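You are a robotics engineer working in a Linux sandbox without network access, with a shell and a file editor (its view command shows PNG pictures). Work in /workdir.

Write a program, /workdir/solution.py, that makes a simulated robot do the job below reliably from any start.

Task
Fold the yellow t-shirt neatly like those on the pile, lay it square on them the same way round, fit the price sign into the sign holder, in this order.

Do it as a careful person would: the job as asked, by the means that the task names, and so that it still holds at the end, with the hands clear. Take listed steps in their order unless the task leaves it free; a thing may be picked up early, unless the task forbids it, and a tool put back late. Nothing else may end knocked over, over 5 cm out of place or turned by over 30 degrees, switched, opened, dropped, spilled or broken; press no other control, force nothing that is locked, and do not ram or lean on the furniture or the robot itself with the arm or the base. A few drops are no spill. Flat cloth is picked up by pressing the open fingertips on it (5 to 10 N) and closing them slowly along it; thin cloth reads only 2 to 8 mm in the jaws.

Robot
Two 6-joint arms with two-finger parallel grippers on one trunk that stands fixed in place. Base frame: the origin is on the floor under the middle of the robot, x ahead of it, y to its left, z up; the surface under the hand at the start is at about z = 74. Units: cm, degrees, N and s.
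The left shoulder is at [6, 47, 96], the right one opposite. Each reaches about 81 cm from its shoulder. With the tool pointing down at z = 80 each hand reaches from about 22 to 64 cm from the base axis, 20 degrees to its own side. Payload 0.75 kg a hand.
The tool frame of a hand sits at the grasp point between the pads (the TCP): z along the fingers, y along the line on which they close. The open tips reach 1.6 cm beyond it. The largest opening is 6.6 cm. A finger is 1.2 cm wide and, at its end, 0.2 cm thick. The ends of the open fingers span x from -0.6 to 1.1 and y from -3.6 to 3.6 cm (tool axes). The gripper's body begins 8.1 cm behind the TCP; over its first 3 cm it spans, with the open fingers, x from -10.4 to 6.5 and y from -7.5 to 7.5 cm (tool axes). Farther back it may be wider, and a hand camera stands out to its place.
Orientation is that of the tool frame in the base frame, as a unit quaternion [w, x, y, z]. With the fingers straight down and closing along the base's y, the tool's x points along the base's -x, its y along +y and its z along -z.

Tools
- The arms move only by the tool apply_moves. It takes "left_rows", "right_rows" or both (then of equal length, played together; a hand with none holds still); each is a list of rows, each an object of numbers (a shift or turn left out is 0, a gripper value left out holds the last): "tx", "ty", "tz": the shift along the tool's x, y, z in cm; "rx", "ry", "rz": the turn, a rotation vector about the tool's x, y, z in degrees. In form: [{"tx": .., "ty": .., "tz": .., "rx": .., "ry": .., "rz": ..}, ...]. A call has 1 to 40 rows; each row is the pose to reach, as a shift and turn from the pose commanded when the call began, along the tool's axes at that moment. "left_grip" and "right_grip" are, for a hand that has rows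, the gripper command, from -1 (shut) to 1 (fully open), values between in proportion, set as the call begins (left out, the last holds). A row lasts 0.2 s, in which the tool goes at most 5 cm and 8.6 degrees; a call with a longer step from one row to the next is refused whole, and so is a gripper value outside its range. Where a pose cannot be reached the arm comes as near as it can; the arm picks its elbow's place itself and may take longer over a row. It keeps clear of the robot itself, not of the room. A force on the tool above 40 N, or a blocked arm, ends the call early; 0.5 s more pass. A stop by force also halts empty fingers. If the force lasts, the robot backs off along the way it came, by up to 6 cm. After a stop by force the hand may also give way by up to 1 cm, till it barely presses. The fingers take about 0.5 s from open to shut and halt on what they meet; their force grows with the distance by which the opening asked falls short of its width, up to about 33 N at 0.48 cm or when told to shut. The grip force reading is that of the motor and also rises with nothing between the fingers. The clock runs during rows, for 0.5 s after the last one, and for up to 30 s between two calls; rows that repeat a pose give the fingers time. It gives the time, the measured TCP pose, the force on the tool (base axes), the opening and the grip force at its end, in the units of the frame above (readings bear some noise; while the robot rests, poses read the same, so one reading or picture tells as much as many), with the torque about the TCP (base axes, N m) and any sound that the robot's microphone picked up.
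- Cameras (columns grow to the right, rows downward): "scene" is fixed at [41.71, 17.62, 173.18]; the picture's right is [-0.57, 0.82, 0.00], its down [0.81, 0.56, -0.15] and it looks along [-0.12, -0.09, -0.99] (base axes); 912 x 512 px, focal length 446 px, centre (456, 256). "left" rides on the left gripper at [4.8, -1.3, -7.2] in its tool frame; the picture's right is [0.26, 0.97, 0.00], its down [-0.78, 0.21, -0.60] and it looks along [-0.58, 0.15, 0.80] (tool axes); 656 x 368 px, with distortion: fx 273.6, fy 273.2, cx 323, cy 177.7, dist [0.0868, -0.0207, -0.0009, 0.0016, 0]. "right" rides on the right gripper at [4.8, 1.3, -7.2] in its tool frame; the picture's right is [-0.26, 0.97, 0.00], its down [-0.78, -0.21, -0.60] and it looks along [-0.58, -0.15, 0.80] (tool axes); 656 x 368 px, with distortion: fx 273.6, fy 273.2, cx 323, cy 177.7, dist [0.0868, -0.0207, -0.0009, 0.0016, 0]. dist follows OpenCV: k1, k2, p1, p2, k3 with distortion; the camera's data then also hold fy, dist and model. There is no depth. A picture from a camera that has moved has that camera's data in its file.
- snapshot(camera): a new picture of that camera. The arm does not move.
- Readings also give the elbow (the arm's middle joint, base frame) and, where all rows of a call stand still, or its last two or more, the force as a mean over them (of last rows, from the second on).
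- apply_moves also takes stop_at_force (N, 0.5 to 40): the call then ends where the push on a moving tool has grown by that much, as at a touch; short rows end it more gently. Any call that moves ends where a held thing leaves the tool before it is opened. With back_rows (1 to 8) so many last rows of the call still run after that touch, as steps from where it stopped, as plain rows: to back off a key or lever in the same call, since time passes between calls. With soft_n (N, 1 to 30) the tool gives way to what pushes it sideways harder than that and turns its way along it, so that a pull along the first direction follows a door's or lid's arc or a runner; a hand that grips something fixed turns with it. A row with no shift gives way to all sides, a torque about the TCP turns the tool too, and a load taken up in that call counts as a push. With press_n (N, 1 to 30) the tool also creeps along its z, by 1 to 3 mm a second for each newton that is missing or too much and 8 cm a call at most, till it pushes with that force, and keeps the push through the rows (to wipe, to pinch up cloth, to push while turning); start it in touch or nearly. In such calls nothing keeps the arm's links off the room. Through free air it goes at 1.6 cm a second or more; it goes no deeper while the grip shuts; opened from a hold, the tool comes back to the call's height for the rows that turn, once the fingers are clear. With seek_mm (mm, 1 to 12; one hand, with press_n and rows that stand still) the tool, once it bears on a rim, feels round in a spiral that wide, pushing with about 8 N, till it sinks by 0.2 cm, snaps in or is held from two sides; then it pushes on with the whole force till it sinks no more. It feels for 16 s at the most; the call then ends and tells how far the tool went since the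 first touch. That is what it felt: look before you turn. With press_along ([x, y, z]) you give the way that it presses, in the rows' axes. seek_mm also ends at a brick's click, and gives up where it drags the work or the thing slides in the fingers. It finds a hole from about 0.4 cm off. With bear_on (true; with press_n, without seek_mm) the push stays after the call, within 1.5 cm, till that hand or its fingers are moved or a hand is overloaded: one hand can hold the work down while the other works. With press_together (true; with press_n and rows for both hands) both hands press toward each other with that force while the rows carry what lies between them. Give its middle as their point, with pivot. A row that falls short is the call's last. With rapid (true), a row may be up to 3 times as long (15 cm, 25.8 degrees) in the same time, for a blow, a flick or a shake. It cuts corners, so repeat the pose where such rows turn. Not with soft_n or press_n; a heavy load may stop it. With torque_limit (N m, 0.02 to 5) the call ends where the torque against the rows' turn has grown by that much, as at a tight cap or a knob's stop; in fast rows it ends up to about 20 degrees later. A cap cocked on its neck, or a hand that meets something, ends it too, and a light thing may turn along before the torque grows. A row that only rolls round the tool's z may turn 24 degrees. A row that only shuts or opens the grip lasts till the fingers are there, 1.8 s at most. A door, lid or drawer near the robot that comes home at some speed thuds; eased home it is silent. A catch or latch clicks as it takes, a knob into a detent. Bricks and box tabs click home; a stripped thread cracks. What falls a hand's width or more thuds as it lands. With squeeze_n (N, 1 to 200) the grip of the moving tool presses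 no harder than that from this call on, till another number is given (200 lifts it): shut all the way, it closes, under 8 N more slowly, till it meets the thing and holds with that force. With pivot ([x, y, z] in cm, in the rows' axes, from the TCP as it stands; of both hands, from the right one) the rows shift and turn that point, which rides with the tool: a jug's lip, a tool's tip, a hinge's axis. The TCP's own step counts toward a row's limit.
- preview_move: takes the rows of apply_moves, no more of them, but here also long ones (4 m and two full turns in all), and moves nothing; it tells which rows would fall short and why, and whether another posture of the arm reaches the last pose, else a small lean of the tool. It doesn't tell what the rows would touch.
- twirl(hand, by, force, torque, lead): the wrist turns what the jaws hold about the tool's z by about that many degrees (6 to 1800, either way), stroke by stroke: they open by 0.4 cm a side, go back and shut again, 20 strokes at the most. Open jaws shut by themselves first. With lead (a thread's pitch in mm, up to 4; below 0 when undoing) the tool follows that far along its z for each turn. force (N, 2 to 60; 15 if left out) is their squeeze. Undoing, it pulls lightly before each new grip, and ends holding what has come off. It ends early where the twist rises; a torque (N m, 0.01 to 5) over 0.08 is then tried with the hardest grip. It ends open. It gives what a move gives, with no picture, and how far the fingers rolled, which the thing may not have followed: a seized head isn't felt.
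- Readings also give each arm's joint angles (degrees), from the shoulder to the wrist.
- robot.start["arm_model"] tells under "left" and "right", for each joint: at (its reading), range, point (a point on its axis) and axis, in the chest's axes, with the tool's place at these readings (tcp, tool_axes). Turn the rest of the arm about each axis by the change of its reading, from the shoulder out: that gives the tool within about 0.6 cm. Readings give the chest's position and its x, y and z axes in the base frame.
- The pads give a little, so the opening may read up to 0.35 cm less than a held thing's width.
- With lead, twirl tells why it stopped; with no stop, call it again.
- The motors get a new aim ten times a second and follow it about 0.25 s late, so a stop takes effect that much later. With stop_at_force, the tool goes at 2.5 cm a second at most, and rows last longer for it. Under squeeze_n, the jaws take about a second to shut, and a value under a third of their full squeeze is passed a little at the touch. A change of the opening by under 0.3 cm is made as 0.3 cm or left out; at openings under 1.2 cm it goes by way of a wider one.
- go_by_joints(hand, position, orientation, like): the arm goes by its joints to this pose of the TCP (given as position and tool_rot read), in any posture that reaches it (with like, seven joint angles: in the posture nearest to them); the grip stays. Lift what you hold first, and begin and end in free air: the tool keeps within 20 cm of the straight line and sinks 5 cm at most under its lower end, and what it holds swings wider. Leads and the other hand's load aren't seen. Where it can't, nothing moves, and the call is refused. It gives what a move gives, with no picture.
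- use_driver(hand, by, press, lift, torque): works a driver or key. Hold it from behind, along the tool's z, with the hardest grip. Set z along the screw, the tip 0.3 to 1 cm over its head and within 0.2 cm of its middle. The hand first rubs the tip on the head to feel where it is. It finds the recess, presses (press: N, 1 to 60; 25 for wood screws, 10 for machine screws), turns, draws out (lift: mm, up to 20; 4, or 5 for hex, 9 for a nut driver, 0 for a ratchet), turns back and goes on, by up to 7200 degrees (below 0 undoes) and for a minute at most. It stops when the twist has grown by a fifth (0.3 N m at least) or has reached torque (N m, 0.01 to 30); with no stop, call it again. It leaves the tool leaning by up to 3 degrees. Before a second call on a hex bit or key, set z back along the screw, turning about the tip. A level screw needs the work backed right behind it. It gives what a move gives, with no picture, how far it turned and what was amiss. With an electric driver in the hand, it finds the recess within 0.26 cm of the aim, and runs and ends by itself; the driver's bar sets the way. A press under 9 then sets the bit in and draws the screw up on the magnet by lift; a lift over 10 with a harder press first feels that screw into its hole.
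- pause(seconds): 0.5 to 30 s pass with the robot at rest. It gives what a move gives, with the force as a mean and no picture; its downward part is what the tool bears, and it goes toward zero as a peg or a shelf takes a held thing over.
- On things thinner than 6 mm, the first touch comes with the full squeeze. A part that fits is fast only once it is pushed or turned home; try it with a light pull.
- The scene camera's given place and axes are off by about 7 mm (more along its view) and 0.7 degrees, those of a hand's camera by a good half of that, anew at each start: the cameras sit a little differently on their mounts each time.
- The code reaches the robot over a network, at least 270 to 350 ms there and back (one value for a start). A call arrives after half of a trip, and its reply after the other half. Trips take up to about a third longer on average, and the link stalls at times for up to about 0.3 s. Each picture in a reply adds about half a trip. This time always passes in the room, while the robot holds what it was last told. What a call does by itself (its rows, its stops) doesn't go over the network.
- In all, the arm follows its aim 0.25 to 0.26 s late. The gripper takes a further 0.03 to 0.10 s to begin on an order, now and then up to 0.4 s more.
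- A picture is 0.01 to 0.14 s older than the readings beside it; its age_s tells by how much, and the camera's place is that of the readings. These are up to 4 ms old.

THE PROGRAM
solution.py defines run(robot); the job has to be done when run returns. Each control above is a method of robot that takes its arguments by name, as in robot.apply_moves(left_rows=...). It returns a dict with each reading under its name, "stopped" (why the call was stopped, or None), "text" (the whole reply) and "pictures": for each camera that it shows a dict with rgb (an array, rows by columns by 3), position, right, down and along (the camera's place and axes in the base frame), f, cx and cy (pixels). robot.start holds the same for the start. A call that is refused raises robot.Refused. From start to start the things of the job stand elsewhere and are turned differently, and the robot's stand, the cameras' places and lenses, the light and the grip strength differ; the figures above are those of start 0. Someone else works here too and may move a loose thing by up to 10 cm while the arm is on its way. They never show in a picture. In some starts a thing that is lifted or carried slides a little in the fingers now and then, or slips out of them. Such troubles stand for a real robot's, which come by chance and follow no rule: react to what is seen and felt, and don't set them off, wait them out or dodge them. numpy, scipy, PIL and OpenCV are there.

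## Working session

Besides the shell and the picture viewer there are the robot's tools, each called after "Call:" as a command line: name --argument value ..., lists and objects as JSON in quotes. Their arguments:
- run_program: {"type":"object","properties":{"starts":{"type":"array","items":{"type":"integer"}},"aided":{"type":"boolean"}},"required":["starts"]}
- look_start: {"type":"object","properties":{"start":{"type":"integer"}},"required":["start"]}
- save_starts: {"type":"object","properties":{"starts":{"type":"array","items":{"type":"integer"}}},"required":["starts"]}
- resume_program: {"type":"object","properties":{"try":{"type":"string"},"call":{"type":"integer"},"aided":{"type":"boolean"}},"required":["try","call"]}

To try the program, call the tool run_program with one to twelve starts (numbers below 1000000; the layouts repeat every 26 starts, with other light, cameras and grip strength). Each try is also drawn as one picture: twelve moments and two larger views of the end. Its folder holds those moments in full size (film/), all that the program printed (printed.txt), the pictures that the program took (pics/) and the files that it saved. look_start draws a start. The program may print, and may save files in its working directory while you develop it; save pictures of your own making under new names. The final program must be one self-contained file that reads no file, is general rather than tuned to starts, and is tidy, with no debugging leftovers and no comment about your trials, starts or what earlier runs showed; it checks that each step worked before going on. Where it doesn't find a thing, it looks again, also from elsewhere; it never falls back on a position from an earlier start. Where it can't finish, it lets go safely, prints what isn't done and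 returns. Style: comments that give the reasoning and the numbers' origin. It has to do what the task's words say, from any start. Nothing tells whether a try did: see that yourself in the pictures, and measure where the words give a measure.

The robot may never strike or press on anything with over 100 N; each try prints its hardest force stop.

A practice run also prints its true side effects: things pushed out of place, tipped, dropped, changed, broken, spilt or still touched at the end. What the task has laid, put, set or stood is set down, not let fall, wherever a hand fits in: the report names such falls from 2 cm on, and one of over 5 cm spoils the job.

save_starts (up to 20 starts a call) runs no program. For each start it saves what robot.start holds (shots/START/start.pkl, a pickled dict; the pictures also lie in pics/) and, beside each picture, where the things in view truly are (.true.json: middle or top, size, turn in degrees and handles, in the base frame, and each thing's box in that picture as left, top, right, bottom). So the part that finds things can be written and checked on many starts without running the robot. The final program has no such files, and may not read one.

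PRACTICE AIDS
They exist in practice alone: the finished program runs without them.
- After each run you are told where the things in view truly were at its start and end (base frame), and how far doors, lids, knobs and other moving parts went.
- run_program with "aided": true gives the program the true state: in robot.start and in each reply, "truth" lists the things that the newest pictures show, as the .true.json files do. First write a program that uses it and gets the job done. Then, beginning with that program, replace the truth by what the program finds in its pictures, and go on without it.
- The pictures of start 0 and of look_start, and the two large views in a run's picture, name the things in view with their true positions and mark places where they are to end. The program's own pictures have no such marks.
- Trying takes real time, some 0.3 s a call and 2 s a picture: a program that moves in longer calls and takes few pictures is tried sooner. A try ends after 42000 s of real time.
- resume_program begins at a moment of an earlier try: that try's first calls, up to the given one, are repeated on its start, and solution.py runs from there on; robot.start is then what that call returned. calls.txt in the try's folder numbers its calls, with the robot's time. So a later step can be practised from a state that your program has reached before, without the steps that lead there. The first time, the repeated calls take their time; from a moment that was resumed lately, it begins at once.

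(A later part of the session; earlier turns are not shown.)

```bash
cd /workdir; sed -n 1,520p solution.py
```

```text
"""Fold the yellow t-shirt, lay it on the pile, then fit the price sign into its holder.

Units are cm, degrees and N, in the base frame. A "heading" is an angle about the vertical,
0 being straight ahead.
"""
import copy
from typing import NamedTuple

import cv2
import numpy as np
from scipy import ndimage
from scipy.optimize import least_squares, minimize
from scipy.spatial.transform import Rotation as Rot

TABLE = 74.0
HANDS = ("left", "right")
SHOULDER = {"left": np.array([6.0, 47.0, 96.0]), "right": np.array([6.0, -47.0, 96.0])}
UP = np.array([0.0, 0.0, 1.0])
TIP = 1.6                       # the fingertips' reach beyond the TCP
FINGERS_END = np.array([0.25, 0.0, TIP + 0.1])   # in the tool's frame, as the scene camera sees it
HELD = 0.08                     # cloth in the jaws reads 0.12 cm or more, empty jaws 0.05 at most

# Sizes of the things, as measured on them.
PILE_LONG, PILE_WIDE, PILE_TOP = 22.9, 18.9, 78.2
PRINT_TOP = 77.3                # the print lies in a hollow of the pile's top
STACK_TOP = 81.5                # with the folded shirt on it
SIGN_WIDE, SIGN_THICK, SIGN_HIGH = 5.0, 1.2, 5.0
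HOLDER_LONG, HOLDER_WIDE, HOLDER_TOP = 8.0, 4.15, 76.0
SLOT_FLOOR = 74.6
MAY_STAY = (3.6, 22.0)          # a pile moved and turned by less is safely within 5 cm and 30 degrees

# The shirt is doubled across first, on the pile. Both long folds then come from one move: it hangs
# from its right crease and is laid on the pile again with a turn of direction at the left crease.
HALF = 22.4                     # from the hem to the pinches that leave the hem level with the shoulders
NECK = 21.8                     # from the cross fold to the neck then
SEAM = 14.1                     # from the middle to the pinches at the side seams, 2.1 cm inside them
SLEEVE = 22.3                   # from the middle to the pinches at the sleeves' ends
SPREAD_FROM = (-1.0, -2.5)      # the hands' line, about the hem: it lands that much ahead and to the left
CREASE = 8.1                    # from the middle to the long folds, which bulge by 1 cm more
NEAR_PINCH, FAR_PINCH = 2.6, 19.9   # from the cross fold to the left and the right hand's pinch
TRAIL = 25.3                    # the doubled shirt is laid over this way, so that it trails flat
DOUBLED = (-10.8, CREASE - 4.7)  # its fold's middle on the pile: both pinches have the pile under them
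LAID = 8.7                      # from the pile's middle to these pinches, when the shirt is level with its ends


class Trouble(Exception):
    """A step did not work; the message says what was seen or felt."""


class Slip(Trouble):
    """The shirt has left the fingers."""


# ---------------------------------------------------------------- geometry

def vec(*values):
    return np.array(values, float)


def at(point, z):
    """The point moved to height z."""
    return vec(point[0], point[1], z)


def unit(v):
    return v / np.linalg.norm(v)


def way(heading):
    angle = np.radians(heading)
    return np.stack([np.cos(angle), np.sin(angle), 0 * angle], -1)


def heading_of(v):
    return np.degrees(np.arctan2(v[..., 1], v[..., 0]))


def wrap(angle):
    return (angle + 180) % 360 - 180


def nearest_turn(angle, target, period=180):
    """The angle, plus whole periods, that is nearest to the target."""
    return angle + period * round((target - angle) / period)


def ramp(x, zero, one):
    return np.clip((x - zero) / (one - zero), 0, 1)


def combinations(*ranges):
    return np.stack(np.meshgrid(*ranges, indexing="ij"), -1).reshape(-1, len(ranges)).astype(float)


class Place:
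    """A point on the table with a heading: the frame in which a flat thing is described."""

    def __init__(self, origin, heading):
        self.origin, self.heading = at(origin, 0), float(heading)
        self.ahead, self.left = way(heading), way(heading + 90)

    def __call__(self, ahead, left=0.0, z=0.0):
        return self.origin + self.ahead * ahead + self.left * left + UP * z

    def to_base(self, points):
        return self.origin + points @ np.array([self.ahead, self.left, UP])

    def to_own(self, points):
        return (points - self.origin) @ np.array([self.ahead, self.left, UP]).T

    def gap(self, other):
        """How far another place is from this one, and by how much it is turned."""
        return np.linalg.norm(other.origin - self.origin), abs(wrap(other.heading - self.heading))

    def near(self, other, cm, degrees):
        return bool(np.all(np.array(self.gap(other)) <= (cm, degrees)))

    def outside(self, points, long, wide):
        """How far points lie outside a rectangle about the origin; negative within it."""
        own = np.abs(self.to_own(points))
        return np.maximum(own[..., 0] - long / 2, own[..., 1] - wide / 2)


# ---------------------------------------------------------------- arms

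UPPER_ARM, FOREARM, HAND = 30.59, 30.0, 20.0      # from the robot's arm model


def aim(heading, tilt=0.0):
    """The tool pointing down, then tipped toward the heading; its jaws close level, across it."""
    z = way(heading) * np.sin(np.radians(tilt)) - UP * np.cos(np.radians(tilt))
    y = way(heading + 90)
    return Rot.from_matrix(np.stack([np.cross(y, z), y, z], 1))


def bearing(hand, point):
    return heading_of(point - SHOULDER[hand])


def distance(hand, points):
    return np.linalg.norm((points - SHOULDER[hand])[..., :2], axis=-1)


def reach(z, tilt=None):
    """How far from its shoulder a hand gets at height z, with that tilt or else with the best.

    The shoulder's stop leaves the elbow 30.23 out and at z = 100.65 at the lowest.
    """
    if tilt is None:
        return 30.23 + np.sqrt(np.maximum((FOREARM + HAND) ** 2 - (z - 100.65) ** 2, 0))
    t = np.radians(tilt)
    return 30.23 + HAND * np.sin(t) + np.sqrt(np.maximum(FOREARM ** 2 - (z + HAND * np.cos(t) - 100.65) ** 2, 0))


def forearm(hand, point, turn):
    """For a pose of the tool: the reach to spare (cm) and the direction of the forearm."""
    wrist = point - HAND * turn.apply(UP) - SHOULDER[hand]
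    out, span = np.hypot(*wrist[:2]), np.linalg.norm(wrist)
    rise = np.arctan2(wrist[2], out)
    straight = UPPER_ARM + FOREARM
    spare = straight - span if rise > np.radians(8.75) else FOREARM - np.hypot(out - 30.23, wrist[2] - 4.65)
    span = min(span, straight - 0.01)
    rise += np.arccos((UPPER_ARM ** 2 + span ** 2 - FOREARM ** 2) / (2 * UPPER_ARM * span))
    return spare, unit(wrist - UPPER_ARM * (unit(at(wrist, 0)) * np.cos(rise) + UP * np.sin(rise)))


def posture(hand, point, turn):
    """The reach to spare (cm) and the bend of the wrist (degrees, below 0 if bent upward)."""
    spare, direction = forearm(hand, point, turn)
    along = turn.apply(UP)
    bend = np.degrees(np.arccos(np.clip(direction @ along, -1, 1)))
    return spare, np.copysign(bend, np.cross(direction, along) @ way(bearing(hand, point) + 90))


def swung(pose, pivot, axis, angle):
    turn = Rot.from_rotvec(axis * angle, degrees=True)
    return pivot + turn.apply(pose[0] - pivot), turn * pose[1]


def true_pose(hand, read, errors):
    """Where a tool is that is read at a pose, given by how many degrees its arm's joints are read
    wrongly: the waist, shoulder, elbow, forearm and wrist."""
    along, lengthwise = read[1].apply(UP), forearm(hand, *read)[1]
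    wrist = read[0] - HAND * along
    across, bend = way(bearing(hand, wrist) - 90), np.cross(along, lengthwise)
    # A straight wrist doesn't tell how its axis lies; the arm then keeps it about level.
    joints = [(SHOULDER[hand], UP), (SHOULDER[hand], across), (wrist - FOREARM * lengthwise, across),
              (wrist, lengthwise), (wrist, unit(bend * (bend @ across) + 0.02 * across))]
    for (pivot, axis), error in zip(joints[::-1], errors[::-1]):
        read = swung(read, pivot, axis, error)
    return read


def read_pose(hand, true, errors):
    point, turn = true
    for _ in range(3):
        got = true_pose(hand, (point, turn), errors)
        point, turn = point + true[0] - got[0], turn * got[1].inv() * true[1]
    return point, turn


def leaned(hand, point, turn, spare=1.2, wish=0.0):
    """The pose, with the tool tipped away from the shoulder enough to reach the point, and on
    to the lean wished for, as long as the wrist stays bent: a straight one may roll the forearm over."""
    axis = way(bearing(hand, point) - 90)
    for lean in np.arange(0, 125, 1.5):
        option = Rot.from_rotvec(axis * lean, degrees=True) * turn
        room, bend = posture(hand, point, option)
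        if bend < 15 or (bend < 114 and room >= spare and lean >= wish):     # the wrist's stop is at 126
            break
    return point, option


def radial(hand, point, tilt=0.0, twist=0.0):
    """The easiest pose at a point: the tool in the arm's own plane, twisted about its length."""
    return leaned(hand, point, aim(bearing(hand, point) + twist), wish=tilt)


def carrying(hand, point, tilt=0.0, twist=0.0):
    """A pose for carrying cloth, aimed higher by the sag of the arm: 2 cm when it is stretched."""
    out = distance(hand, point)
    point = point + UP * 2 * ramp(out, 50, 78)
    point = point - way(bearing(hand, point)) * max(out - reach(point[2]) + 1, 0)
    return radial(hand, point, tilt, np.clip(twist, -160, 160))


def touching(point, heading, tilt):
    """The pose in which both fingertips rest on a surface at that point."""
    turn = aim(heading, tilt)
    return point - TIP * turn.apply(UP) + UP * 0.5 * np.sin(np.radians(tilt)), turn


def level(hand, point, heading, least=0.0):
    """Heading and tilt for fingertips resting at a point, as near as can be to the heading wished
    for or its opposite. Beyond 50 degrees of tilt the hand's camera would touch the surface."""
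    outward, options = bearing(hand, point), []
    for heading in np.linspace(nearest_turn(heading, outward), outward, 9):
        for tilt in np.arange(least, 48, 2.5):
            spare, bend = posture(hand, *touching(point, heading, tilt))
            if spare >= 1 and abs(bend) > 12:
                return heading, tilt
            options.append((spare, heading, tilt))
    return max(options)[1:]


def move_size(a, b):
    return vec(np.linalg.norm(b[0] - a[0]), np.degrees((a[1].inv() * b[1]).magnitude()))


def between(hand, a, b, share):
    """A pose on the way from a to b. Lean and twist are blended as seen from the arm's plane,
    for a nearly straight wrist that has to lean sideways makes the forearm roll over."""
    def parts(point, turn):
        own = Rot.from_euler("z", -bearing(hand, point), degrees=True) * turn * aim(0).inv()
        x, y, z = own.apply(UP)
        lean = vec(-y, x, 0) * np.arccos(np.clip(z, -1, 1)) / max(np.hypot(x, y), 1e-9)
        return lean + UP * (Rot.from_rotvec(lean).inv() * own).as_rotvec()[2]

    point = a[0] + (b[0] - a[0]) * share
    mixed = parts(*a) * (1 - share) + parts(*b) * share
    return point, (Rot.from_euler("z", bearing(hand, point), degrees=True) * Rot.from_rotvec(at(mixed, 0))
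                   * Rot.from_rotvec(UP * mixed[2]) * aim(0))


class Arms:
    """Moves the hands through poses (point, rotation) given in the base frame."""

    def __init__(self, robot):
        self.robot, self.reply = robot, robot.start
        self.errors = {hand: np.zeros(5) for hand in HANDS}
        self.aimed = {hand: self.pose(hand) for hand in HANDS}

    def reading(self, hand):
        w, x, y, z = self.reply[hand + "_tool_rot"]
        return np.array(self.reply[hand + "_position"], float), Rot.from_quat([x, y, z, w])

    def pose(self, hand):
        return true_pose(hand, self.reading(hand), self.errors[hand])

    def told(self, hand, pose):
        return read_pose(hand, pose, self.errors[hand])

    def set_errors(self, hand, errors):
        self.aimed[hand] = true_pose(hand, self.told(hand, self.aimed[hand]), errors)
        self.errors[hand] = errors

    def tip(self, hand):
        point, turn = self.pose(hand)
        return point + TIP * turn.apply(UP)

    def lag(self, hand):
        """Where the hand is, less where it is told to be: the soft joints trail and sag."""
        return self.pose(hand)[0] - self.aimed[hand][0]

    def opening(self, hand):
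        return self.reply[hand + "_opening"]

    def play(self, rows, jaws=None, **options):
        """One row for each pose, jaws being openings in cm. True if all rows ran to their end."""
        for first in range(0, len(next(iter(rows.values()))), 40):
            call = {hand + "_grip": float(np.clip(width / 3.3 - 1, -1, 1)) for hand, width in (jaws or {}).items()}
            for hand, poses in rows.items():
                origin, axes = self.told(hand, self.aimed[hand])
                steps = [[*axes.inv().apply(point - origin), *(axes.inv() * turn).as_rotvec(degrees=True)]
                         for point, turn in (self.told(hand, pose) for pose in poses[first:first + 40])]
                call[hand + "_rows"] = [dict(zip(("tx", "ty", "tz", "rx", "ry", "rz"), np.round(step, 3).tolist()))
                                        for step in steps]
            self.reply = self.robot.apply_moves(**call, **options)
            cut = bool(self.reply["stopped"]) or "out of reach" in self.reply["text"]
            for hand, poses in rows.items():
                self.aimed[hand] = poses[first:first + 40][-1]
            for hand in rows:
                if cut or "press_n" in options or "soft_n" in options:
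                    self.aimed[hand] = self.pose(hand)
            if cut:
                return False
        return True

    def cut_up(self, routes, step, keep_in_reach):
        rows = {hand: [] for hand in routes}
        last = dict(self.aimed)
        for goals in zip(*routes.values()):
            goals = dict(zip(routes, goals))
            # As the robot reads it, a row may go 5 cm and turn by 8.6 degrees at most.
            count = max(max(*move_size(last[hand], goal) / (step, 7.5),
                            *move_size(self.told(hand, last[hand]), self.told(hand, goal)) / (4.9, 8.4))
                        for hand, goal in goals.items())
            count = max(1, int(np.ceil(count - 1e-6)))
            for hand, goal in goals.items():
                for i in range(1, count):
                    pose = between(hand, last[hand], goal, i / count)
                    short = keep_in_reach and posture(hand, *pose)[0] < 0.8
                    rows[hand].append(leaned(hand, *pose, spare=0.8) if short else pose)
                rows[hand].append(goal)
            last.update(goals)
        return rows

    def move(self, routes, jaws=None, step=4.5, hold=0, stops=0, **options):
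        """Take each hand along its list of poses, in rows of that step, then hold for some rows.

        A call ends at a row that falls short, so the rest is sent again. After a stop that is
        done only so many times, at half the speed, and not if a hand has lost what it held.
        """
        routes = self.cut_up(routes, step, True)
        for attempt in range(5):
            rows = self.cut_up(routes, step, False)
            if self.play({hand: poses + poses[-1:] * hold for hand, poses in rows.items()}, jaws, **options):
                return True
            misses = sum(np.linalg.norm([point - self.pose(hand)[0] for point, _ in poses], axis=1)
                         for hand, poses in routes.items())
            rest = misses.argmin() + 2
            if self.reply["stopped"]:
                stops, step = stops - 1 if all(self.opening(hand) > HELD for hand in routes) else -1, step / 2
            if stops < 0 or rest >= len(misses):
                break
            routes = {hand: poses[rest:] for hand, poses in routes.items()}
            for hand, poses in routes.items():
                if attempt and f"{hand} hand out of reach" in self.reply["text"] and poses[0][0][2] > 87:
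                    self.jump(hand, poses[0])
        return False

    def go(self, hand, *poses, jaws=None, **options):
        return self.move({hand: poses}, None if jaws is None else {hand: jaws}, **options)

    def settle(self, hand, pose, tries=3, **options):
        """Go to a pose, then aim past it by as much as the hand trails."""
        self.go(hand, pose, **options)
        for _ in range(tries):
            miss = pose[0] - self.pose(hand)[0]
            if np.linalg.norm(miss) < 0.15:
                break
            self.go(hand, (self.aimed[hand][0] + 0.8 * miss, pose[1]), hold=1)

    def creep(self, hand, pose, heights, **options):
        """Pass these heights over a pose in a straight line, making up at each for what the hand has
        missed: the joints' friction takes it 1 cm aside as it begins to rise or sink. False if stopped."""
        return all(self.go(hand, (self.aimed[hand][0] + 0.9 * (pose[0] + UP * height - self.pose(hand)[0]), pose[1]),
                           step=1, hold=1, **options) for height in heights)

    def touch_down(self, poses, jaws):
        """Bring the open fingertips from above to where they just touch, at these poses."""
        self.move({hand: [leaned(hand, point + UP * height, turn, 0.6) for height in (7, 2.4)]
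                   for hand, (point, turn) in poses.items()}, jaws)
        self.move({hand: [(point - at(self.lag(hand), -0.3), turn)] for hand, (point, turn) in poses.items()}, step=0.8)

    def lift(self, hands, height, **options):
        return self.move({hand: [leaned(hand, self.aimed[hand][0] + UP * height, self.aimed[hand][1])] for hand in hands}, **options)

    def set_jaws(self, jaws, **options):
        return self.play({hand: [self.aimed[hand]] for hand in jaws}, jaws, **options)

    def pressing(self, hand, force):
        """The options for a call that presses straight down."""
        return {"press_n": force, "press_along": self.aimed[hand][1].inv().apply(-UP).tolist()}

    def press(self, hand, force):
        """Press straight down, till the hand sinks no more."""
        for _ in range(3):
            before = self.pose(hand)[0][2]
            self.play({hand: [self.aimed[hand]] * 5}, **self.pressing(hand, force))
            if before - self.pose(hand)[0][2] < 0.9:
                return

    def jump(self, hand, pose):
        """Go by the joints, elbow up and forearm unrolled; this also frees a locked, straight arm."""
        point, turn = self.told(hand, pose)
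        x, y, z, w = turn.as_quat().tolist()
        waist = bearing(hand, pose[0]) * (1 if hand == "right" else -1)
        try:
            self.reply = self.robot.go_by_joints(hand=hand, position=point.tolist(), orientation=[w, x, y, z],
                                                 like=[float(waist), 0, 0, 90, 0, float(posture(hand, *pose)[1]), 0])
        except self.robot.Refused:
            self.play(self.cut_up(self.cut_up({hand: [pose]}, 4.5, True), 4.5, False))
            return
        self.aimed[hand] = self.pose(hand) if self.reply["stopped"] else pose

    def park(self, hands=HANDS):
        """Lift the hands and swing them out to the sides, out of the scene camera's view."""
        lifts = {hand: [leaned(hand, at(self.aimed[hand][0], max(self.aimed[hand][0][2], 96)), self.aimed[hand][1])]
                 for hand in hands if self.pose(hand)[0][2] < 95}
        if lifts:
            self.move(lifts)
        for hand in hands:
            pose = radial(hand, SHOULDER[hand] + way(30 if hand == "left" else -30) * 30 + UP * 14)
            if np.linalg.norm(self.pose(hand)[0] - pose[0]) > 5:
                self.jump(hand, pose)


# ---------------------------------------------------------------- pictures

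class Camera:
    """The camera of a picture, shifted and turned from where the picture says it is."""

    def __init__(self, picture, shift=np.zeros(3), turn=Rot.identity()):
        self.position = np.array(picture["position"], float) + shift
        self.axes = turn.apply([picture["right"], picture["down"], picture["along"]])
        self.focal = vec(picture["f"], picture.get("fy", picture["f"]))
        self.centre = vec(picture["cx"], picture["cy"])
        self.dist = picture.get("dist")

    def project(self, points):
        own = (points - self.position) @ self.axes.T
        xy = own[..., :2] / np.maximum(own[..., 2:], 1e-3)
        if self.dist is not None:
            k1, k2, p1, p2, k3 = self.dist
            x, y = xy[..., 0], xy[..., 1]
            r2 = np.minimum(x * x + y * y, 3.0)       # the model folds back beyond the picture
            radial = 1 + k1 * r2 + k2 * r2 ** 2 + k3 * r2 ** 3
            xy = np.stack([x * radial + 2 * p1 * x * y + p2 * (r2 + 2 * x * x),
                           y * radial + p1 * (r2 + 2 * y * y) + 2 * p2 * x * y], -1)
        return xy * self.focal + self.centre


class View(Camera):
    """A picture, sorted into the colours of the job."""

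    def __init__(self, picture, shift=np.zeros(3), turn=Rot.identity()):
        super().__init__(picture, shift, turn)
        # Colour ratios are taken relative to the green table's, which cancels the camera's
        # colour cast and most of the shadows.
        rgb = cv2.GaussianBlur(picture["rgb"].astype(np.float32), (0, 0), 0.7)
        r, g, b = np.moveaxis(np.log(rgb + 4), -1, 0)
        ratios = np.stack([r - g, b - g, g], -1)
        greenish = (r - g < -0.1) & (b - g < -0.05) & (rgb[..., 1] > 50)
        table_colour = np.median(ratios[greenish], axis=0) if greenish.mean() > 0.02 else vec(-0.19, -0.25, 4.8)
        red, blue, light = np.moveaxis(ratios - table_colour, -1, 0).astype(np.float32)
        # Clusters as (red, blue): table (0, 0), cloth (0.4, -0.4), holder (0.7, -0.05), sign and
        # robot (0.3, 0.2), the print's mountain (0.1, 0.6) and sun (1.05, -0.15).
        neutral = ramp(blue + 0.5 * red, 0.08, 0.26) * ramp(red, 0.60, 0.45) * ramp(blue - red, 0.45, 0.30)
        self.maps = {
            "table": ramp(red, 0.26, 0.10) * ramp(red, -0.26, -0.16) * ramp(blue, 0.20, 0.10),
            "cloth": ramp(red, 0.12, 0.30) * ramp(blue + 1.3 * np.maximum(red - 0.42, 0), -0.05, -0.25),
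            "holder": ramp(red, 0.25, 0.55) * ramp(blue, -0.32, -0.20) * ramp(light, -0.05, -0.25),
            "grey": neutral * ramp(light, 0.25, 0.05),
            "sign": ramp(red, 0.06, 0.24) * ramp(red, 0.60, 0.45) * ramp(blue, -0.15, -0.02) * ramp(light, -0.1, -0.4),
            "sign top": neutral * ramp(red - blue, 0.42, 0.26),     # it may glare as bright as the table
            "mountain": ramp(blue, 0.35, 0.50) * ramp(light, -1.0, -0.8),
            "sun": ramp(red, 0.75, 0.90) * ramp(light, -0.65, -0.50),
            "red": red,
            "light": light,
        }

    def sample(self, colour, points):
        """How much the picture shows of a colour at these points; NaN where they are out of view."""
        uv = self.project(points)
        return ndimage.map_coordinates(self.maps[colour], [uv[..., 1], uv[..., 0]], order=1, cval=np.nan)

    def sees(self, points):
        return ~np.isnan(self.sample("table", points))


class Chart:
    """A grid over the ground that the arms can reach, to see pictures as from straight above."""
    STEP = 0.25
    POINTS = np.stack(np.meshgrid(np.arange(15, 95, STEP), np.arange(-50, 75, STEP), 0.0, indexing="ij"), -1)[:, :, 0]

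    @classmethod
    def of(cls, view, colour, z):
        return view.sample(colour, cls.POINTS + UP * z)

    @classmethod
    def cells(cls, points):
        cells = np.round((points - cls.POINTS[0, 0])[..., :2] / cls.STEP).astype(np.int32)
        return np.clip(cells, 0, np.array(cls.POINTS.shape[:2], np.int32) - 1)

    @classmethod
    def read(cls, chart, points):
        return chart[tuple(np.moveaxis(cls.cells(points), -1, 0))]

    @classmethod
    def blobs(cls, mask, least):
        """The connected parts of at least that area (cm2), each as its points, largest first."""
        labels, count = ndimage.label(mask)
        sizes = np.bincount(labels.ravel(), minlength=count + 1) * cls.STEP ** 2
        return [cls.POINTS[labels == k] for k in np.argsort(-sizes) if k and sizes[k] >= least]


class Outline:
    """The edge of an upright prism, to be matched against the edge of a colour in a picture.
```

```bash
cd /workdir && sed -n 521,1040p solution.py
```

```text
    corners run counter-clockwise in the thing's own frame. A side that faces the camera ends in
    the picture at the thing's foot, any other at its top.
    """
    STEPS = np.array([-1, -0.6, -0.2, 0.2, 0.6, 1])[:, None, None]      # across an edge, from within

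    def __init__(self, colour, corners, foot, top, closed=True, spacing=0.5):
        corners = np.array(corners, float)
        points, normals = [], []
        for a, b in list(zip(corners, np.roll(corners, -1, 0)))[:None if closed else -1]:
            count = max(1, round(np.linalg.norm(b - a) / spacing))
            points += [[*(a + (b - a) * (i + 0.5) / count), 0] for i in range(count)]
            normals += [unit(vec(b[1] - a[1], a[0] - b[0], 0))] * count
        self.colour, self.foot, self.top = colour, foot, top
        self.corners, self.points, self.normals = np.pad(corners, ((0, 0), (0, 1))), np.array(points), np.array(normals)

    def edge(self, view, place):
        """Points along the edge as the camera sees it, and the outward directions there."""
        points = place.to_base(self.points)
        normals = place.to_base(self.normals) - place.origin
        points[:, 2] = np.where(np.sum((view.position - points) * normals, -1) > 0, self.foot, self.top)
        return points, normals

    def contrast(self, view, place, band):
        """Per edge point, the colour's share just inside minus just outside; NaN if unseen."""
        points, normals = self.edge(view, place)
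        shares = view.sample(self.colour, points + normals * self.STEPS * band)
        return shares[:3].mean(0) - shares[3:].mean(0)

    def match(self, view, place, band):
        """The share of the edge that is in view, and its mean contrast there."""
        contrast = self.contrast(view, place, band)
        seen = ~np.isnan(contrast)
        return seen.mean(), contrast[seen].mean() if seen.any() else 0.0


class Block(Outline):
    """The outline of a small box, whose upright edges are a large part of what is seen."""

    def edge(self, view, place):
        rays = np.vstack([place.to_base(self.corners + UP * z) for z in (self.foot, self.top)]) - view.position
        level = view.position + rays * (self.top - view.position[2]) / rays[:, 2:]
        hull = level[cv2.convexHull(level[:, :2].astype(np.float32), returnPoints=False).ravel()]
        sides = np.roll(hull, -1, 0) - hull
        lengths = np.linalg.norm(sides, axis=1)
        along = (np.arange(len(self.points)) + 0.5) / len(self.points) * lengths.sum()
        side = np.searchsorted(np.cumsum(lengths), along)
        ahead = sides[side] / lengths[side, None]
        return hull[side] + ahead * (along - (np.cumsum(lengths) - lengths)[side])[:, None], np.cross(ahead, UP)


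def descend(cost, start, steps):
    start = np.array(start, float)
    simplex = np.vstack([start, start + np.diag(steps)])
    return minimize(cost, start, method="Nelder-Mead",
                    options={"initial_simplex": simplex, "xatol": 0.01, "fatol": 0.01})


def fit(view, outlines, guesses, bands):
    """The place, near one of the guesses, where the outlines match best; bands narrow in turn."""
    def cost(x, band):
        return -sum(np.nansum(outline.contrast(view, Place(x, x[2]), band)) for outline in outlines)

    size = np.linalg.norm(outlines[0].points, axis=1).mean()
    found = sorted(([*guess.origin[:2], guess.heading] for guess in guesses), key=lambda x: cost(x, bands[0]))[:4]
    for band in bands:
        fits = [descend(lambda x: cost(x, band), x, [band, band, np.degrees(band / size)]) for x in found]
        found = [min(fits, key=lambda result: result.fun).x]
    return Place(found[0], found[0][2])


def box(long, wide):
    return [(-long / 2, -wide / 2), (long / 2, -wide / 2), (long / 2, wide / 2), (-long / 2, wide / 2)]


def mirrored(right_half):
    return right_half + [(ahead, -left) for ahead, left in right_half[::-1]]


def print_outlines(neck, z):
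    """The sun and the blue mountain on the chest, for a shirt with its neck points that far ahead."""
    sun = [(neck - 12 + 1.5 * np.cos(a), -2.35 + 1.5 * np.sin(a)) for a in np.arange(12) * np.pi / 6]
    mountain = [(neck - 17.2, 0.3), (neck - 15.3, -0.6), (neck - 13, 1.0), (neck - 13, 2.4), (neck - 17.2, 5.2)]
    return [Outline("sun", sun, z, z), Outline("mountain", mountain, z, z)]


def top_outlines(z):
    """The sign's top face from close behind it, and the edge where its darker end face begins."""
    corners = box(SIGN_WIDE, SIGN_THICK)
    return [Outline("sign top", corners, z, z, spacing=0.2), Outline("light", corners[::-3], z, z, closed=False, spacing=0.3)]


# A folded shirt from above, about the middle of its box, collar ahead.
FOLDED = mirrored([(-11, -4), (-10.3, -8.4), (0, -8.9), (8.8, -9), (9.6, -6.9), (11, -5.1), (9.9, -2)])
PILE_LOOK = [Outline("cloth", FOLDED, TABLE + 1, PILE_TOP - 0.3), *print_outlines(11, PRINT_TOP)]
PACKET_LOOK = print_outlines(10.5, STACK_TOP)
# The spread shirt's lower half, about the middle of its hem.
FLAT_LOOK = [Outline("cloth", [(20, 16.1), (0, 15.9), (0, -15.9), (20, -16.1)], TABLE, TABLE + 0.4, closed=False)]
# The print of the doubled shirt on the pile, about the middle of its fold.
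DOUBLED_LOOK = print_outlines(NECK, PILE_TOP + 1)
HOLDER_LOOK = [Block("holder", box(HOLDER_LONG, HOLDER_WIDE), TABLE + 0.5, HOLDER_TOP, spacing=0.25)]
# The lower half of the standing sign mirrors the table's green.
SIGN_LOOK = [Block("sign", box(SIGN_WIDE, SIGN_THICK), TABLE + SIGN_HIGH / 2, TABLE + SIGN_HIGH, spacing=0.2)]
SIGN_TOP_LOOK, SEATED_SIGN_LOOK = top_outlines(TABLE + SIGN_HIGH), top_outlines(SLOT_FLOOR + SIGN_HIGH)
FALLEN_SIGN_LOOK = [Block("sign", box(SIGN_WIDE, SIGN_HIGH), TABLE + SIGN_THICK / 2, TABLE + SIGN_THICK, spacing=0.3)]


def fingertip_offset(view, empty, tip, along):
    """Where a picture shows the shut fingers' tip, less where it is read; None if it is hidden.

    The fingers are the grey wedge that the picture without hands doesn't show.
    """
    ray = tip - view.position
    place = Place(tip, heading_of(along - ray * along[2] / ray[2]))
    steps = np.arange(-6, 6, 0.1)
    own = np.stack(np.meshgrid(steps, steps, tip[2], indexing="ij"), -1)[:, :, 0]
    points = place.to_base(own)
    labels, count = ndimage.label(ndimage.binary_opening(view.sample("grey", points) - empty.sample("grey", points) > 0.4))
    if not count:
        return None
    wedge = own[labels == np.bincount(labels.ravel())[1:].argmax() + 1]
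    back = wedge[:, 0].max() - wedge[:, 0]
    end = wedge[back < 0.25].mean(0)
    # The wedge widens by 0.9 cm for each cm; the gripper's body, if it hides the tip, is blunt.
    widths = [np.ptp(wedge[back < depth, 1]) for depth in (0.55, 1.55)]
    # In front of the robot's own grey, the wedge seems to end too soon.
    beyond = empty.sample("grey", place.to_base(end + combinations(np.arange(0.3, 1.6, 0.15), np.arange(-1, 1.1, 0.15), [0])))
    if widths[0] > 1.3 or not 0.8 < widths[1] < 3 or not beyond.mean() < 0.1:
        return None
    return place(end[0] + 0.3, end[1]) - place.origin


class Sighting(NamedTuple):
    """A point that the scene camera shows at a pixel. A hand, read at a pose, has it at a place in
    its tool's frame, or else sees it from there along a ray, on the pile's print."""
    hand: str
    read: tuple
    pixel: np.ndarray
    place: np.ndarray
    ray: np.ndarray = None

    def point(self, errors):
        point, turn = true_pose(self.hand, self.read, errors[self.hand])
        point = point + turn.apply(self.place)
        if self.ray is None:
            return point
        return point + turn.apply(self.ray) * (PRINT_TOP - point[2]) / turn.apply(self.ray)[2]


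def fit_errors(picture, sightings):
    """The errors of the scene camera (shift, turn) and of both arms' joints, from sightings.

    Each term is divided by its usual size, as measured. An arm's errors nearly cancel at the tip
    when the tool points down at the table; with a straight wrist the tip is up to 3 cm off.
    """
    def misfit(x):
        camera = Camera(picture, x[:3], Rot.from_rotvec(x[3:6], degrees=True))
        errors = dict(zip(HANDS, x[6:].reshape(2, 5)))
        terms = [x[:6] / vec(0.5, 0.5, 0.9, 0.5, 0.5, 0.5)]
        for hand in HANDS:
            down = (at(SHOULDER[hand] + 45 * way(0), TABLE + TIP), aim(0))
            terms += [errors[hand] / vec(1.2, 3.5, 0.8, 1.2, 2.0), (true_pose(hand, down, errors[hand])[0] - down[0]) / vec(0.3, 0.3, 0.12)]
        for sighting in sightings:
            point = sighting.point(errors)
            off = (camera.project(point) - sighting.pixel) / camera.focal * (camera.position - point)[2] / 0.15
            terms.append(off / (1 + off @ off / 9) ** 0.25)       # a stray sighting counts less
        return np.concatenate(terms)

    x = least_squares(misfit, np.zeros(16), ftol=1e-4).x
    return (x[:3], Rot.from_rotvec(x[3:6], degrees=True)), dict(zip(HANDS, x[6:].reshape(2, 5)))


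def mount_error(view, point, turn):
    """How far a hand's camera sits from its given place, in the axes of the tool at that pose.
    It is told by the dark open fingers against the table; None if they don't stand out."""
    # A finger's last 2 cm as the camera sees it: its inner edge, its tip and its back.
    finger = np.array([(-0.32, 3.3, -0.4), (0.06, 3.3, TIP), (1.1, 3.3, 1.5), (1.42, 4.32, -0.5)])
    points, normals = [], []
    for side in (1, -1):
        corners = point + turn.apply(finger * (1, side, 1))
        for a, b in zip(corners, corners[1:]):
            points += list(np.linspace(a, b, 10)[1:-1])
            normals += [side * unit(np.cross(b - a, a - view.position))] * 8

    def contrast(shift, band):
        light = ramp(view.sample("light", points - turn.apply(shift) + normals * Outline.STEPS * band), -1.5, -0.3)
        return np.nan_to_num(light[3:] - light[:3]).mean(0)

    shift = max(combinations(*[np.arange(-1.6, 1.7, 0.4)] * 3), key=lambda shift: contrast(shift, 0.5).sum())
    for band in (0.5, 0.25, 0.1):
        shift = descend(lambda shift: -contrast(shift, band).sum(), shift, [band] * 3).x
    return shift if contrast(shift, 0.15).reshape(2, -1).mean(1).min() > 0.35 else None


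# ---------------------------------------------------------------- finding things

def table_top(view, z=TABLE):
    """The part of the chart at height z that has the table behind it."""
    green = Chart.blobs(Chart.of(view, "table", z) > 0.5, 30)
    mask = np.zeros(Chart.POINTS.shape[:2], np.uint8)
    if green:
        cells = Chart.cells(np.vstack([part for part in green if len(part) > len(green[0]) / 8]))
        cv2.fillConvexPoly(mask, cv2.convexHull(cells[:, ::-1].copy()), 1)
    return mask > 0


def best_small_thing(view, looks, blobs, band):
    """Fit each look to each blob. Gives the place that stands out best, or None."""
    found = []
    for blob in blobs:
        for look in looks:
            place = fit(view, look, [Place(blob.mean(0), heading) for heading in range(0, 180, 15)], (2 * band, band))
            seen, contrast = look[0].match(view, place, 2 * band)
            points, normals = look[0].edge(view, place)
            on_table = np.nanmean(view.sample("table", points + normals)) if seen else 0
            if seen > 0.7 and contrast > 0.48 and on_table > 0.4:
                found.append((contrast + 0.3 * on_table, len(found), place))
    return max(found)[2] if found else None


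def find_holder(view):
    brown = ndimage.binary_opening(Chart.of(view, "holder", HOLDER_TOP) > 0.5) & table_top(view, HOLDER_TOP)
    brown &= distance("right", Chart.POINTS) < 85
    blobs = [blob for blob in Chart.blobs(brown, 8) if len(blob) * Chart.STEP ** 2 < 70]
    found = best_small_thing(view, [HOLDER_LOOK], blobs, 0.4)
    return found and Place(found.origin, nearest_turn(found.heading, 90))


def fit_closely(view, near, *looks):
    """A small thing near that place in a hand camera's picture: its place and the look that fits
    it best, or twice None."""
    found = []
    for look in looks:
        turns = range(-30, 46, 15) if look is FALLEN_SIGN_LOOK else (-12, 0, 12)
        guesses = [Place(near(ahead, left), near.heading + turn)
                   for ahead, left, turn in combinations(range(-2, 3), np.arange(-2, 2.1, 0.5), turns)]
        place = fit(view, look, guesses, (0.6, 0.3, 0.15))
        seen, contrast = look[0].match(view, place, 0.3)
        if seen > 0.5 and contrast > 0.3:
            found.append((contrast, len(found), place, look))
    return max(found)[2:] if found else (None, None)


def top_edge(view, lying):
    """The fallen sign's place, headed to its top edge: its pale text lies nearer to that."""
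    own = combinations(*[np.arange(-2.1, 2.11, 0.05)] * 2, [TABLE + SIGN_THICK])
    light = np.nan_to_num(view.sample("light", lying.to_base(own)), nan=-9)
    text = own[light > (np.median(light) + np.percentile(light, 98)) / 2].mean(0)
    return Place(lying.origin, lying.heading + nearest_turn(0, heading_of(text), 90))


def find_sign(view, holder):
    """The place of the sign, standing or fallen; None if it isn't seen."""
    dark = (Chart.of(view, "sign", TABLE + 4) > 0.5) & ndimage.binary_erosion(table_top(view, TABLE + 4), iterations=2)
    dark &= (holder.outside(Chart.POINTS, HOLDER_LONG, HOLDER_WIDE) > 0) & (distance("right", Chart.POINTS) < 85)
    blobs = [blob for blob in Chart.blobs(ndimage.binary_opening(dark), 2.5) if len(blob) * Chart.STEP ** 2 < 45]
    found = best_small_thing(view, [SIGN_LOOK, FALLEN_SIGN_LOOK], blobs, 0.35)
    return found and Place(found.origin, nearest_turn(found.heading, holder.heading))


def find_pile(view, near=None):
    """The pile's place, collar ahead: anywhere, or within 12 cm of where it was."""
    cloth = ndimage.binary_fill_holes(Chart.of(view, "cloth", PILE_TOP) > 0.5)
    spots = Chart.POINTS[::8, ::8][ndimage.binary_dilation(cloth, iterations=16)[::8, ::8]]
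    headings = range(-180, 180, 12) if near is None else near.heading + np.arange(-36, 37, 12)
    suns = [blob.mean(0) for blob in Chart.blobs(Chart.of(view, "sun", PILE_TOP) > 0.5, 2) if len(blob) < 300]
    guesses = [Place(sun + way(heading) + 2.35 * way(heading + 90), heading) for sun in suns for heading in headings]
    guesses += [Place(spot, heading) for spot in spots for heading in headings if abs(wrap(heading)) < 50]
    guesses = [guess for guess in guesses if near is None or np.linalg.norm(guess.origin - near.origin) < 12]
    if not guesses:
        return None
    place = fit(view, PILE_LOOK, guesses, (2, 1, 0.5))
    seen, contrast = PILE_LOOK[0].match(view, place, 1)
    return place if seen > 0.3 and contrast > 0.4 else None


def find_sun(view, near):
    """The middle of the sun on the pile's print, near that point; None unless all its 6 cm2 show."""
    points = at(near, PRINT_TOP) + combinations(*[np.arange(-4, 4, 0.1)] * 2, [0])
    red = np.where(view.sample("light", points) > -1.2, view.sample("red", points), -1)
    sun = points[red > (np.percentile(red, 75) + np.percentile(red, 99.3)) / 2]
    return sun.mean(0) if 300 < len(sun) < 1200 and all(view.sees(sun + 0.2 * way(heading)).all() for heading in range(0, 360, 90)) else None


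class Likeness:
    """How the pile with the shirt on it looked at a known place, to find it again after a push."""
    POINTS = combinations(np.arange(-15, 15.1, 0.5), np.arange(-13, 13.1, 0.5), [STACK_TOP - 0.5])

    def __init__(self, view, place):
        self.colours = self.read(view, place)

    def read(self, view, place):
        return np.array([view.sample(colour, place.to_base(self.POINTS)) for colour in ("cloth", "sun", "mountain")])

    def misfit(self, view, x):
        errors = np.sum((self.read(view, Place(x, x[2])) - self.colours) ** 2 * vec(1, 3, 3)[:, None], 0)
        return 1.0 if np.isnan(errors).mean() > 0.65 else np.nanmean(errors)

    def find(self, view, near):
        guesses = ([*guess.origin[:2], guess.heading] for guess in around(near, 12, 18))
        best = min((descend(lambda x: self.misfit(view, x), x, (1, 1, 4))
                    for x in sorted(guesses, key=lambda x: self.misfit(view, x))[:4]), key=lambda result: result.fun)
        return Place(best.x, best.x[2]) if best.fun < 0.12 else None


def around(place, spread, turn):
    """Places within that many cm and degrees of a place."""
    steps = np.arange(-spread, spread + 0.1, 2)
    return [Place(place(ahead, left), place.heading + angle)
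            for ahead in steps for left in steps for angle in np.arange(-turn, turn + 0.1, 6)]


def loose_cloth(view, pile):
    """The points of the table that the loose shirt covers in the picture, or None."""
    cloth = ndimage.binary_opening(ndimage.binary_fill_holes(Chart.of(view, "cloth", TABLE) > 0.5), iterations=2)
    hidden = np.zeros(cloth.shape, np.uint8)
    corners = np.pad(box(PILE_LONG + 2, PILE_WIDE + 2), ((0, 0), (0, 1)))
    rays = np.vstack([pile.to_base(corners + UP * z) for z in (TABLE, PILE_TOP)]) - view.position
    shadow = view.position + rays * (TABLE - view.position[2]) / rays[:, 2:]
    cv2.fillConvexPoly(hidden, cv2.convexHull(Chart.cells(shadow)[:, ::-1].copy()), 1)
    blobs = Chart.blobs(cloth & (hidden == 0) & table_top(view), 25)
    return blobs[0] if blobs else None


def sleeve_ends(cloth, skew=0.0):
    """The right and the left sleeve's end: the two points of the cloth that lie farthest apart.

    With a skew, the right one is the outermost in a direction turned by that angle. The left one is
    sought a little toward the robot, so that the shoulder isn't taken for it.
    """
    hull = cloth[cv2.convexHull(cloth[:, :2].astype(np.float32), returnPoints=False).ravel()]
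    gaps = np.linalg.norm(hull[:, None] - hull, axis=-1)
    right, left = sorted(hull[list(np.unravel_index(gaps.argmax(), gaps.shape))], key=lambda end: end[1])
    return [hull[(hull @ way(heading_of(right - left) + turn)).argmax()] for turn in (skew, 190)]


def whole_in_view(view, cloth):
    return all(view.sees(cloth + way(heading) * 1.5 + UP * TABLE).all() for heading in (0, 90, 180, 270))


def blob_near(view, colour, z, point, radius):
    """The largest patch of a colour whose middle is near a point, or None."""
    blobs = Chart.blobs(Chart.of(view, colour, z) > 0.5, 2)
    return next((blob for blob in blobs if np.linalg.norm(blob.mean(0) - at(point, 0)) < radius), None)


def find_flat(view, guess, pile):
    """The middle of the line for the cross fold, if the shirt lies spread out about there."""
    hem = fit(view, FLAT_LOOK, around(Place(guess(-HALF), guess.heading), 8, 18), (2, 1, 0.5))
    seen, contrast = FLAT_LOOK[0].match(view, hem, 1)
    mountain = blob_near(view, "mountain", TABLE + 1, hem(27, 2.5), 7)
    covered = 1 - np.mean(view.sample("table", hem.to_base(combinations((8, 16, 24, 27), range(-10, 11, 5), [TABLE]))) > 0.5)
    if seen < 0.5 or contrast < 0.4 or covered < 0.9:
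        return None
    if mountain is None or pile.outside(mountain.mean(0), PILE_LONG, PILE_WIDE) < -2:      # that one is the pile's
        # The shoulders, which were not held up, may lie flopped over the print. A shirt that is
        # rolled up hides it too, but is short and lies askew.
        line = Place(hem(HALF), hem.heading)
        return line if guess.to_own(line.origin)[0] < 5.5 and guess.gap(line)[1] < 14 else None
    # The mountain's foot is 25.5 cm from the hem, unless the hem is tucked under.
    tucked = 25.5 - np.percentile(hem.to_own(mountain)[:, 0], 5)
    return Place(hem(HALF - tucked * (tucked > 1.5)), hem.heading)


def side_seams(view, line):
    """How far the left and the right side seam are from the middle of that line: 16.3 cm, or less
    where they bulge. They are looked at below the sleeves."""
    strips = [line.to_base(combinations((-5, -3.5, -2), side * np.arange(14.85, 16.3, 0.1), [TABLE + 0.3])) for side in (1, -1)]
    return [16.3 - 1.5 * np.mean(view.sample("cloth", strip) < 0.5) for strip in strips]


def find_doubled(view, guess):
    """The middle of the fold, if the shirt lies doubled about there."""
    chest = fit(view, DOUBLED_LOOK, around(guess, 4, 12), (2, 1, 0.5))
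    # The fold lies about half as askew as the print.
    heading = guess.heading + 0.6 * (chest.heading - guess.heading)
    fold = Place(chest(NECK - 14) - way(heading) * (NECK - 14), heading)
    seen, contrast = DOUBLED_LOOK[1].match(view, chest, 1)
    return fold if seen > 0.5 and contrast > 0.3 and guess.gap(fold)[0] < 4 else None


def find_collar(view, near, z):
    """The middle of the neck, near that place, or None. The collar's seam shows as a dark line:
    part of an ellipse, whose lowest point is 6.8 cm from the neck."""
    angles = np.radians(np.arange(-68, 41, 3))
    lines = np.array([np.stack([2.7 - (9.5 + out) * np.cos(angles), (6.7 + out) * np.sin(angles), np.full(len(angles), z)], -1)
                      for out in (-0.45, 0, 0.45)])

    def darkness(place):
        inner, seam, outer = view.sample("light", place.to_base(lines))
        return np.nan_to_num(np.clip(np.minimum(inner, outer) - seam, -0.04, 0.08)).mean()

    neck = max((Place(near(*shift), near.heading) for shift in combinations(*[np.arange(-3, 3.1, 0.2)] * 2)), key=darkness)
    return neck if darkness(neck) > 0.03 else None


def find_packet(view, pile):
    """The place of the folded shirt on the pile, as told by its print; None if that isn't on top."""
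    packet = fit(view, PACKET_LOOK, around(pile, 4, 18), (2, 1, 0.5))
    seen, contrast = PACKET_LOOK[1].match(view, packet, 1)
    return packet if seen > 0.5 and contrast > 0.25 else None


def jutting(view, pile):
    """How far cloth juts out beyond the pile's box."""
    cloth = blob_near(view, "cloth", PILE_TOP + 1, pile.origin, 10)
    return np.inf if cloth is None else np.percentile(pile.outside(cloth, PILE_LONG, PILE_WIDE), 99.7)


# ---------------------------------------------------------------- planning

RUN_UP = 2.8                    # a push starts this far from the pile, clear of the shirt's edge


def offsets(heading, aheads, lefts):
    """Offsets in a thing's frame as an array that can be added to many origins at once."""
    points = [way(heading) * ahead + way(heading + 90) * left for ahead in aheads for left in lefts]
    return np.reshape(points, (len(points), -1, 3))


def rotated(points, headings):
    return way(headings) * points[..., :1] + way(headings + 90) * points[..., 1:2]


def follow(pile, contacts, shifts, inertia):
    """The pile's origins and headings at five stages, as a point of it is moved by each shift.

    Moved off its middle it swings round; inertia (cm2) tells how little, as measured.
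    """
    headings, stages = np.full(len(shifts), pile.heading), []
    for share in np.linspace(0.2, 1, 5):
        levers = rotated(contacts, headings)
        headings = headings + np.degrees(np.cross(levers, shifts / 5)[:, 2] / (inertia + np.sum(levers ** 2, 1)))
        stages.append((pile.to_base(contacts) + shifts * share - rotated(contacts, headings), headings))
    return stages


class Stroke(NamedTuple):
    """A straight move of one hand that takes the pile along, to that place."""
    hand: str
    start: np.ndarray
    shift: np.ndarray
    heading: float
    pile: Place


class Room:
    """The table and what stands on it: tells where the shirt can be laid and pinched."""
    GRID = np.stack(np.meshgrid(np.arange(20.0, 72), np.arange(-25.0, 52), 0.0, indexing="ij"), -1).reshape(-1, 3)

    def __init__(self, view, holder, sign, pile):
        self.holder, self.sign, self.pile = holder, sign, pile
        table = table_top(view)
        self.edge = Chart.POINTS[table][:, 0].min()
        self.unseen = ~view.sees(Chart.POINTS + UP * TABLE)
        self.off_table = ~table & ~self.unseen
        cloth = ndimage.binary_dilation(ndimage.binary_fill_holes(Chart.of(view, "cloth", TABLE) > 0.5), iterations=8)
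        clutter = table & ~cloth & (Chart.of(view, "table", TABLE) < 0.3) & (self.to_pile(Chart.POINTS) > 2)
        clutter &= (self.to_holder(Chart.POINTS) > 3) & (self.to_sign(Chart.POINTS) > 4)
        clutter = ndimage.binary_opening(clutter, iterations=5)
        self.gaps = ndimage.distance_transform_edt(~clutter) * Chart.STEP if clutter.any() else np.full(table.shape, 99.0)

    def with_things(self, **places):
        room = copy.copy(self)
        vars(room).update(places)
        return room

    def to_pile(self, points):
        return self.pile.outside(points, PILE_LONG, PILE_WIDE)

    def to_holder(self, points):
        return self.holder.outside(points, HOLDER_LONG, HOLDER_WIDE)

    def to_sign(self, points):
        return np.linalg.norm((points - self.sign.origin)[..., :2], axis=-1) - SIGN_WIDE / 2

    def to_clutter(self, points):
        return Chart.read(self.gaps, points)

    def height(self, points, margin=0.0):
        """The top of whatever is at these points, or within the margin of them."""
        return np.select([self.to_clutter(points) <= margin, self.to_sign(points) < margin,
                          self.to_pile(points) < margin, self.to_holder(points) < margin],
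                         [TABLE + 10, TABLE + SIGN_HIGH, PILE_TOP, HOLDER_TOP], TABLE)

    def pinch_room(self, hand, points):
        """The room to spare (cm) for a pinch at these points; below 0 there is none."""
        surface = np.where(self.to_pile(points) < 0, PILE_TOP, TABLE)
        out = distance(hand, points)
        back = (SHOULDER[hand] - points) * vec(1, 1, 0) / out[..., None]
        best = -9.0
        for tilt in (0, 20, 30, 40, 47):
            sin, cos = np.sin(np.radians(tilt)), np.cos(np.radians(tilt))
            z = surface + TIP * cos + 0.5 * sin
            spare = reach(z, tilt) + TIP * sin - out - 1.3
            for behind in (8.1, 11.1):            # the gripper's body, 6.5 cm deep, must clear things
                under = points + back * ((behind + TIP) * sin + 6.5 * cos)
                spare = np.where(z + behind * cos - 6.5 * sin < self.height(under, 2.5) + 1, -9, spare)
            best = np.maximum(best, spare)
        return np.minimum.reduce([best, np.abs(self.to_pile(points)) - 3.5, self.to_holder(points) - 4.5,
                                  self.to_sign(points) - 8, self.to_clutter(points) - 6,
                                  points[..., 0] - self.edge - 3, out - 24])

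    def heap_place(self):
        """Where the heap's right sleeve should be pinched, with the heap to the left of it."""
        body = self.GRID + offsets(0, (-7, 7), (7, 14, 21))
        spare = np.minimum.reduce([self.pinch_room("right", self.GRID), self.pinch_room("left", self.GRID + way(80) * 21),
                                   self.to_pile(self.GRID) - 3.5, self.to_pile(body).min(0),
                                   self.to_holder(body).min(0), body[..., 0].min(0) - self.edge])
        cost = np.linalg.norm(self.GRID - vec(self.edge + 12, 14, 0), axis=1) - 5 * np.minimum(spare, 3)
        return self.GRID[(cost + 30 * Chart.read(self.unseen, body).mean(0)).argmin()]

    def flat_place(self):
        """The cost of the best place for the spread shirt, and that place: the middle of its hem."""
        right_room = np.minimum(self.pinch_room("right", self.GRID), self.to_pile(self.GRID) - 3.5)
        seams, right_room, options = self.GRID[right_room > -2], right_room[right_room > -2], []
        for heading in range(-75, 21, 5):
            u, v = way(heading), way(heading + 90)
            hem = seams + v * SEAM - u * HALF
            hands = hem + u * SPREAD_FROM[0] + v * SPREAD_FROM[1]
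            body = hem + offsets(heading, (0, 7, 14, 22), (-16, -8, 0, 8, 16))
```

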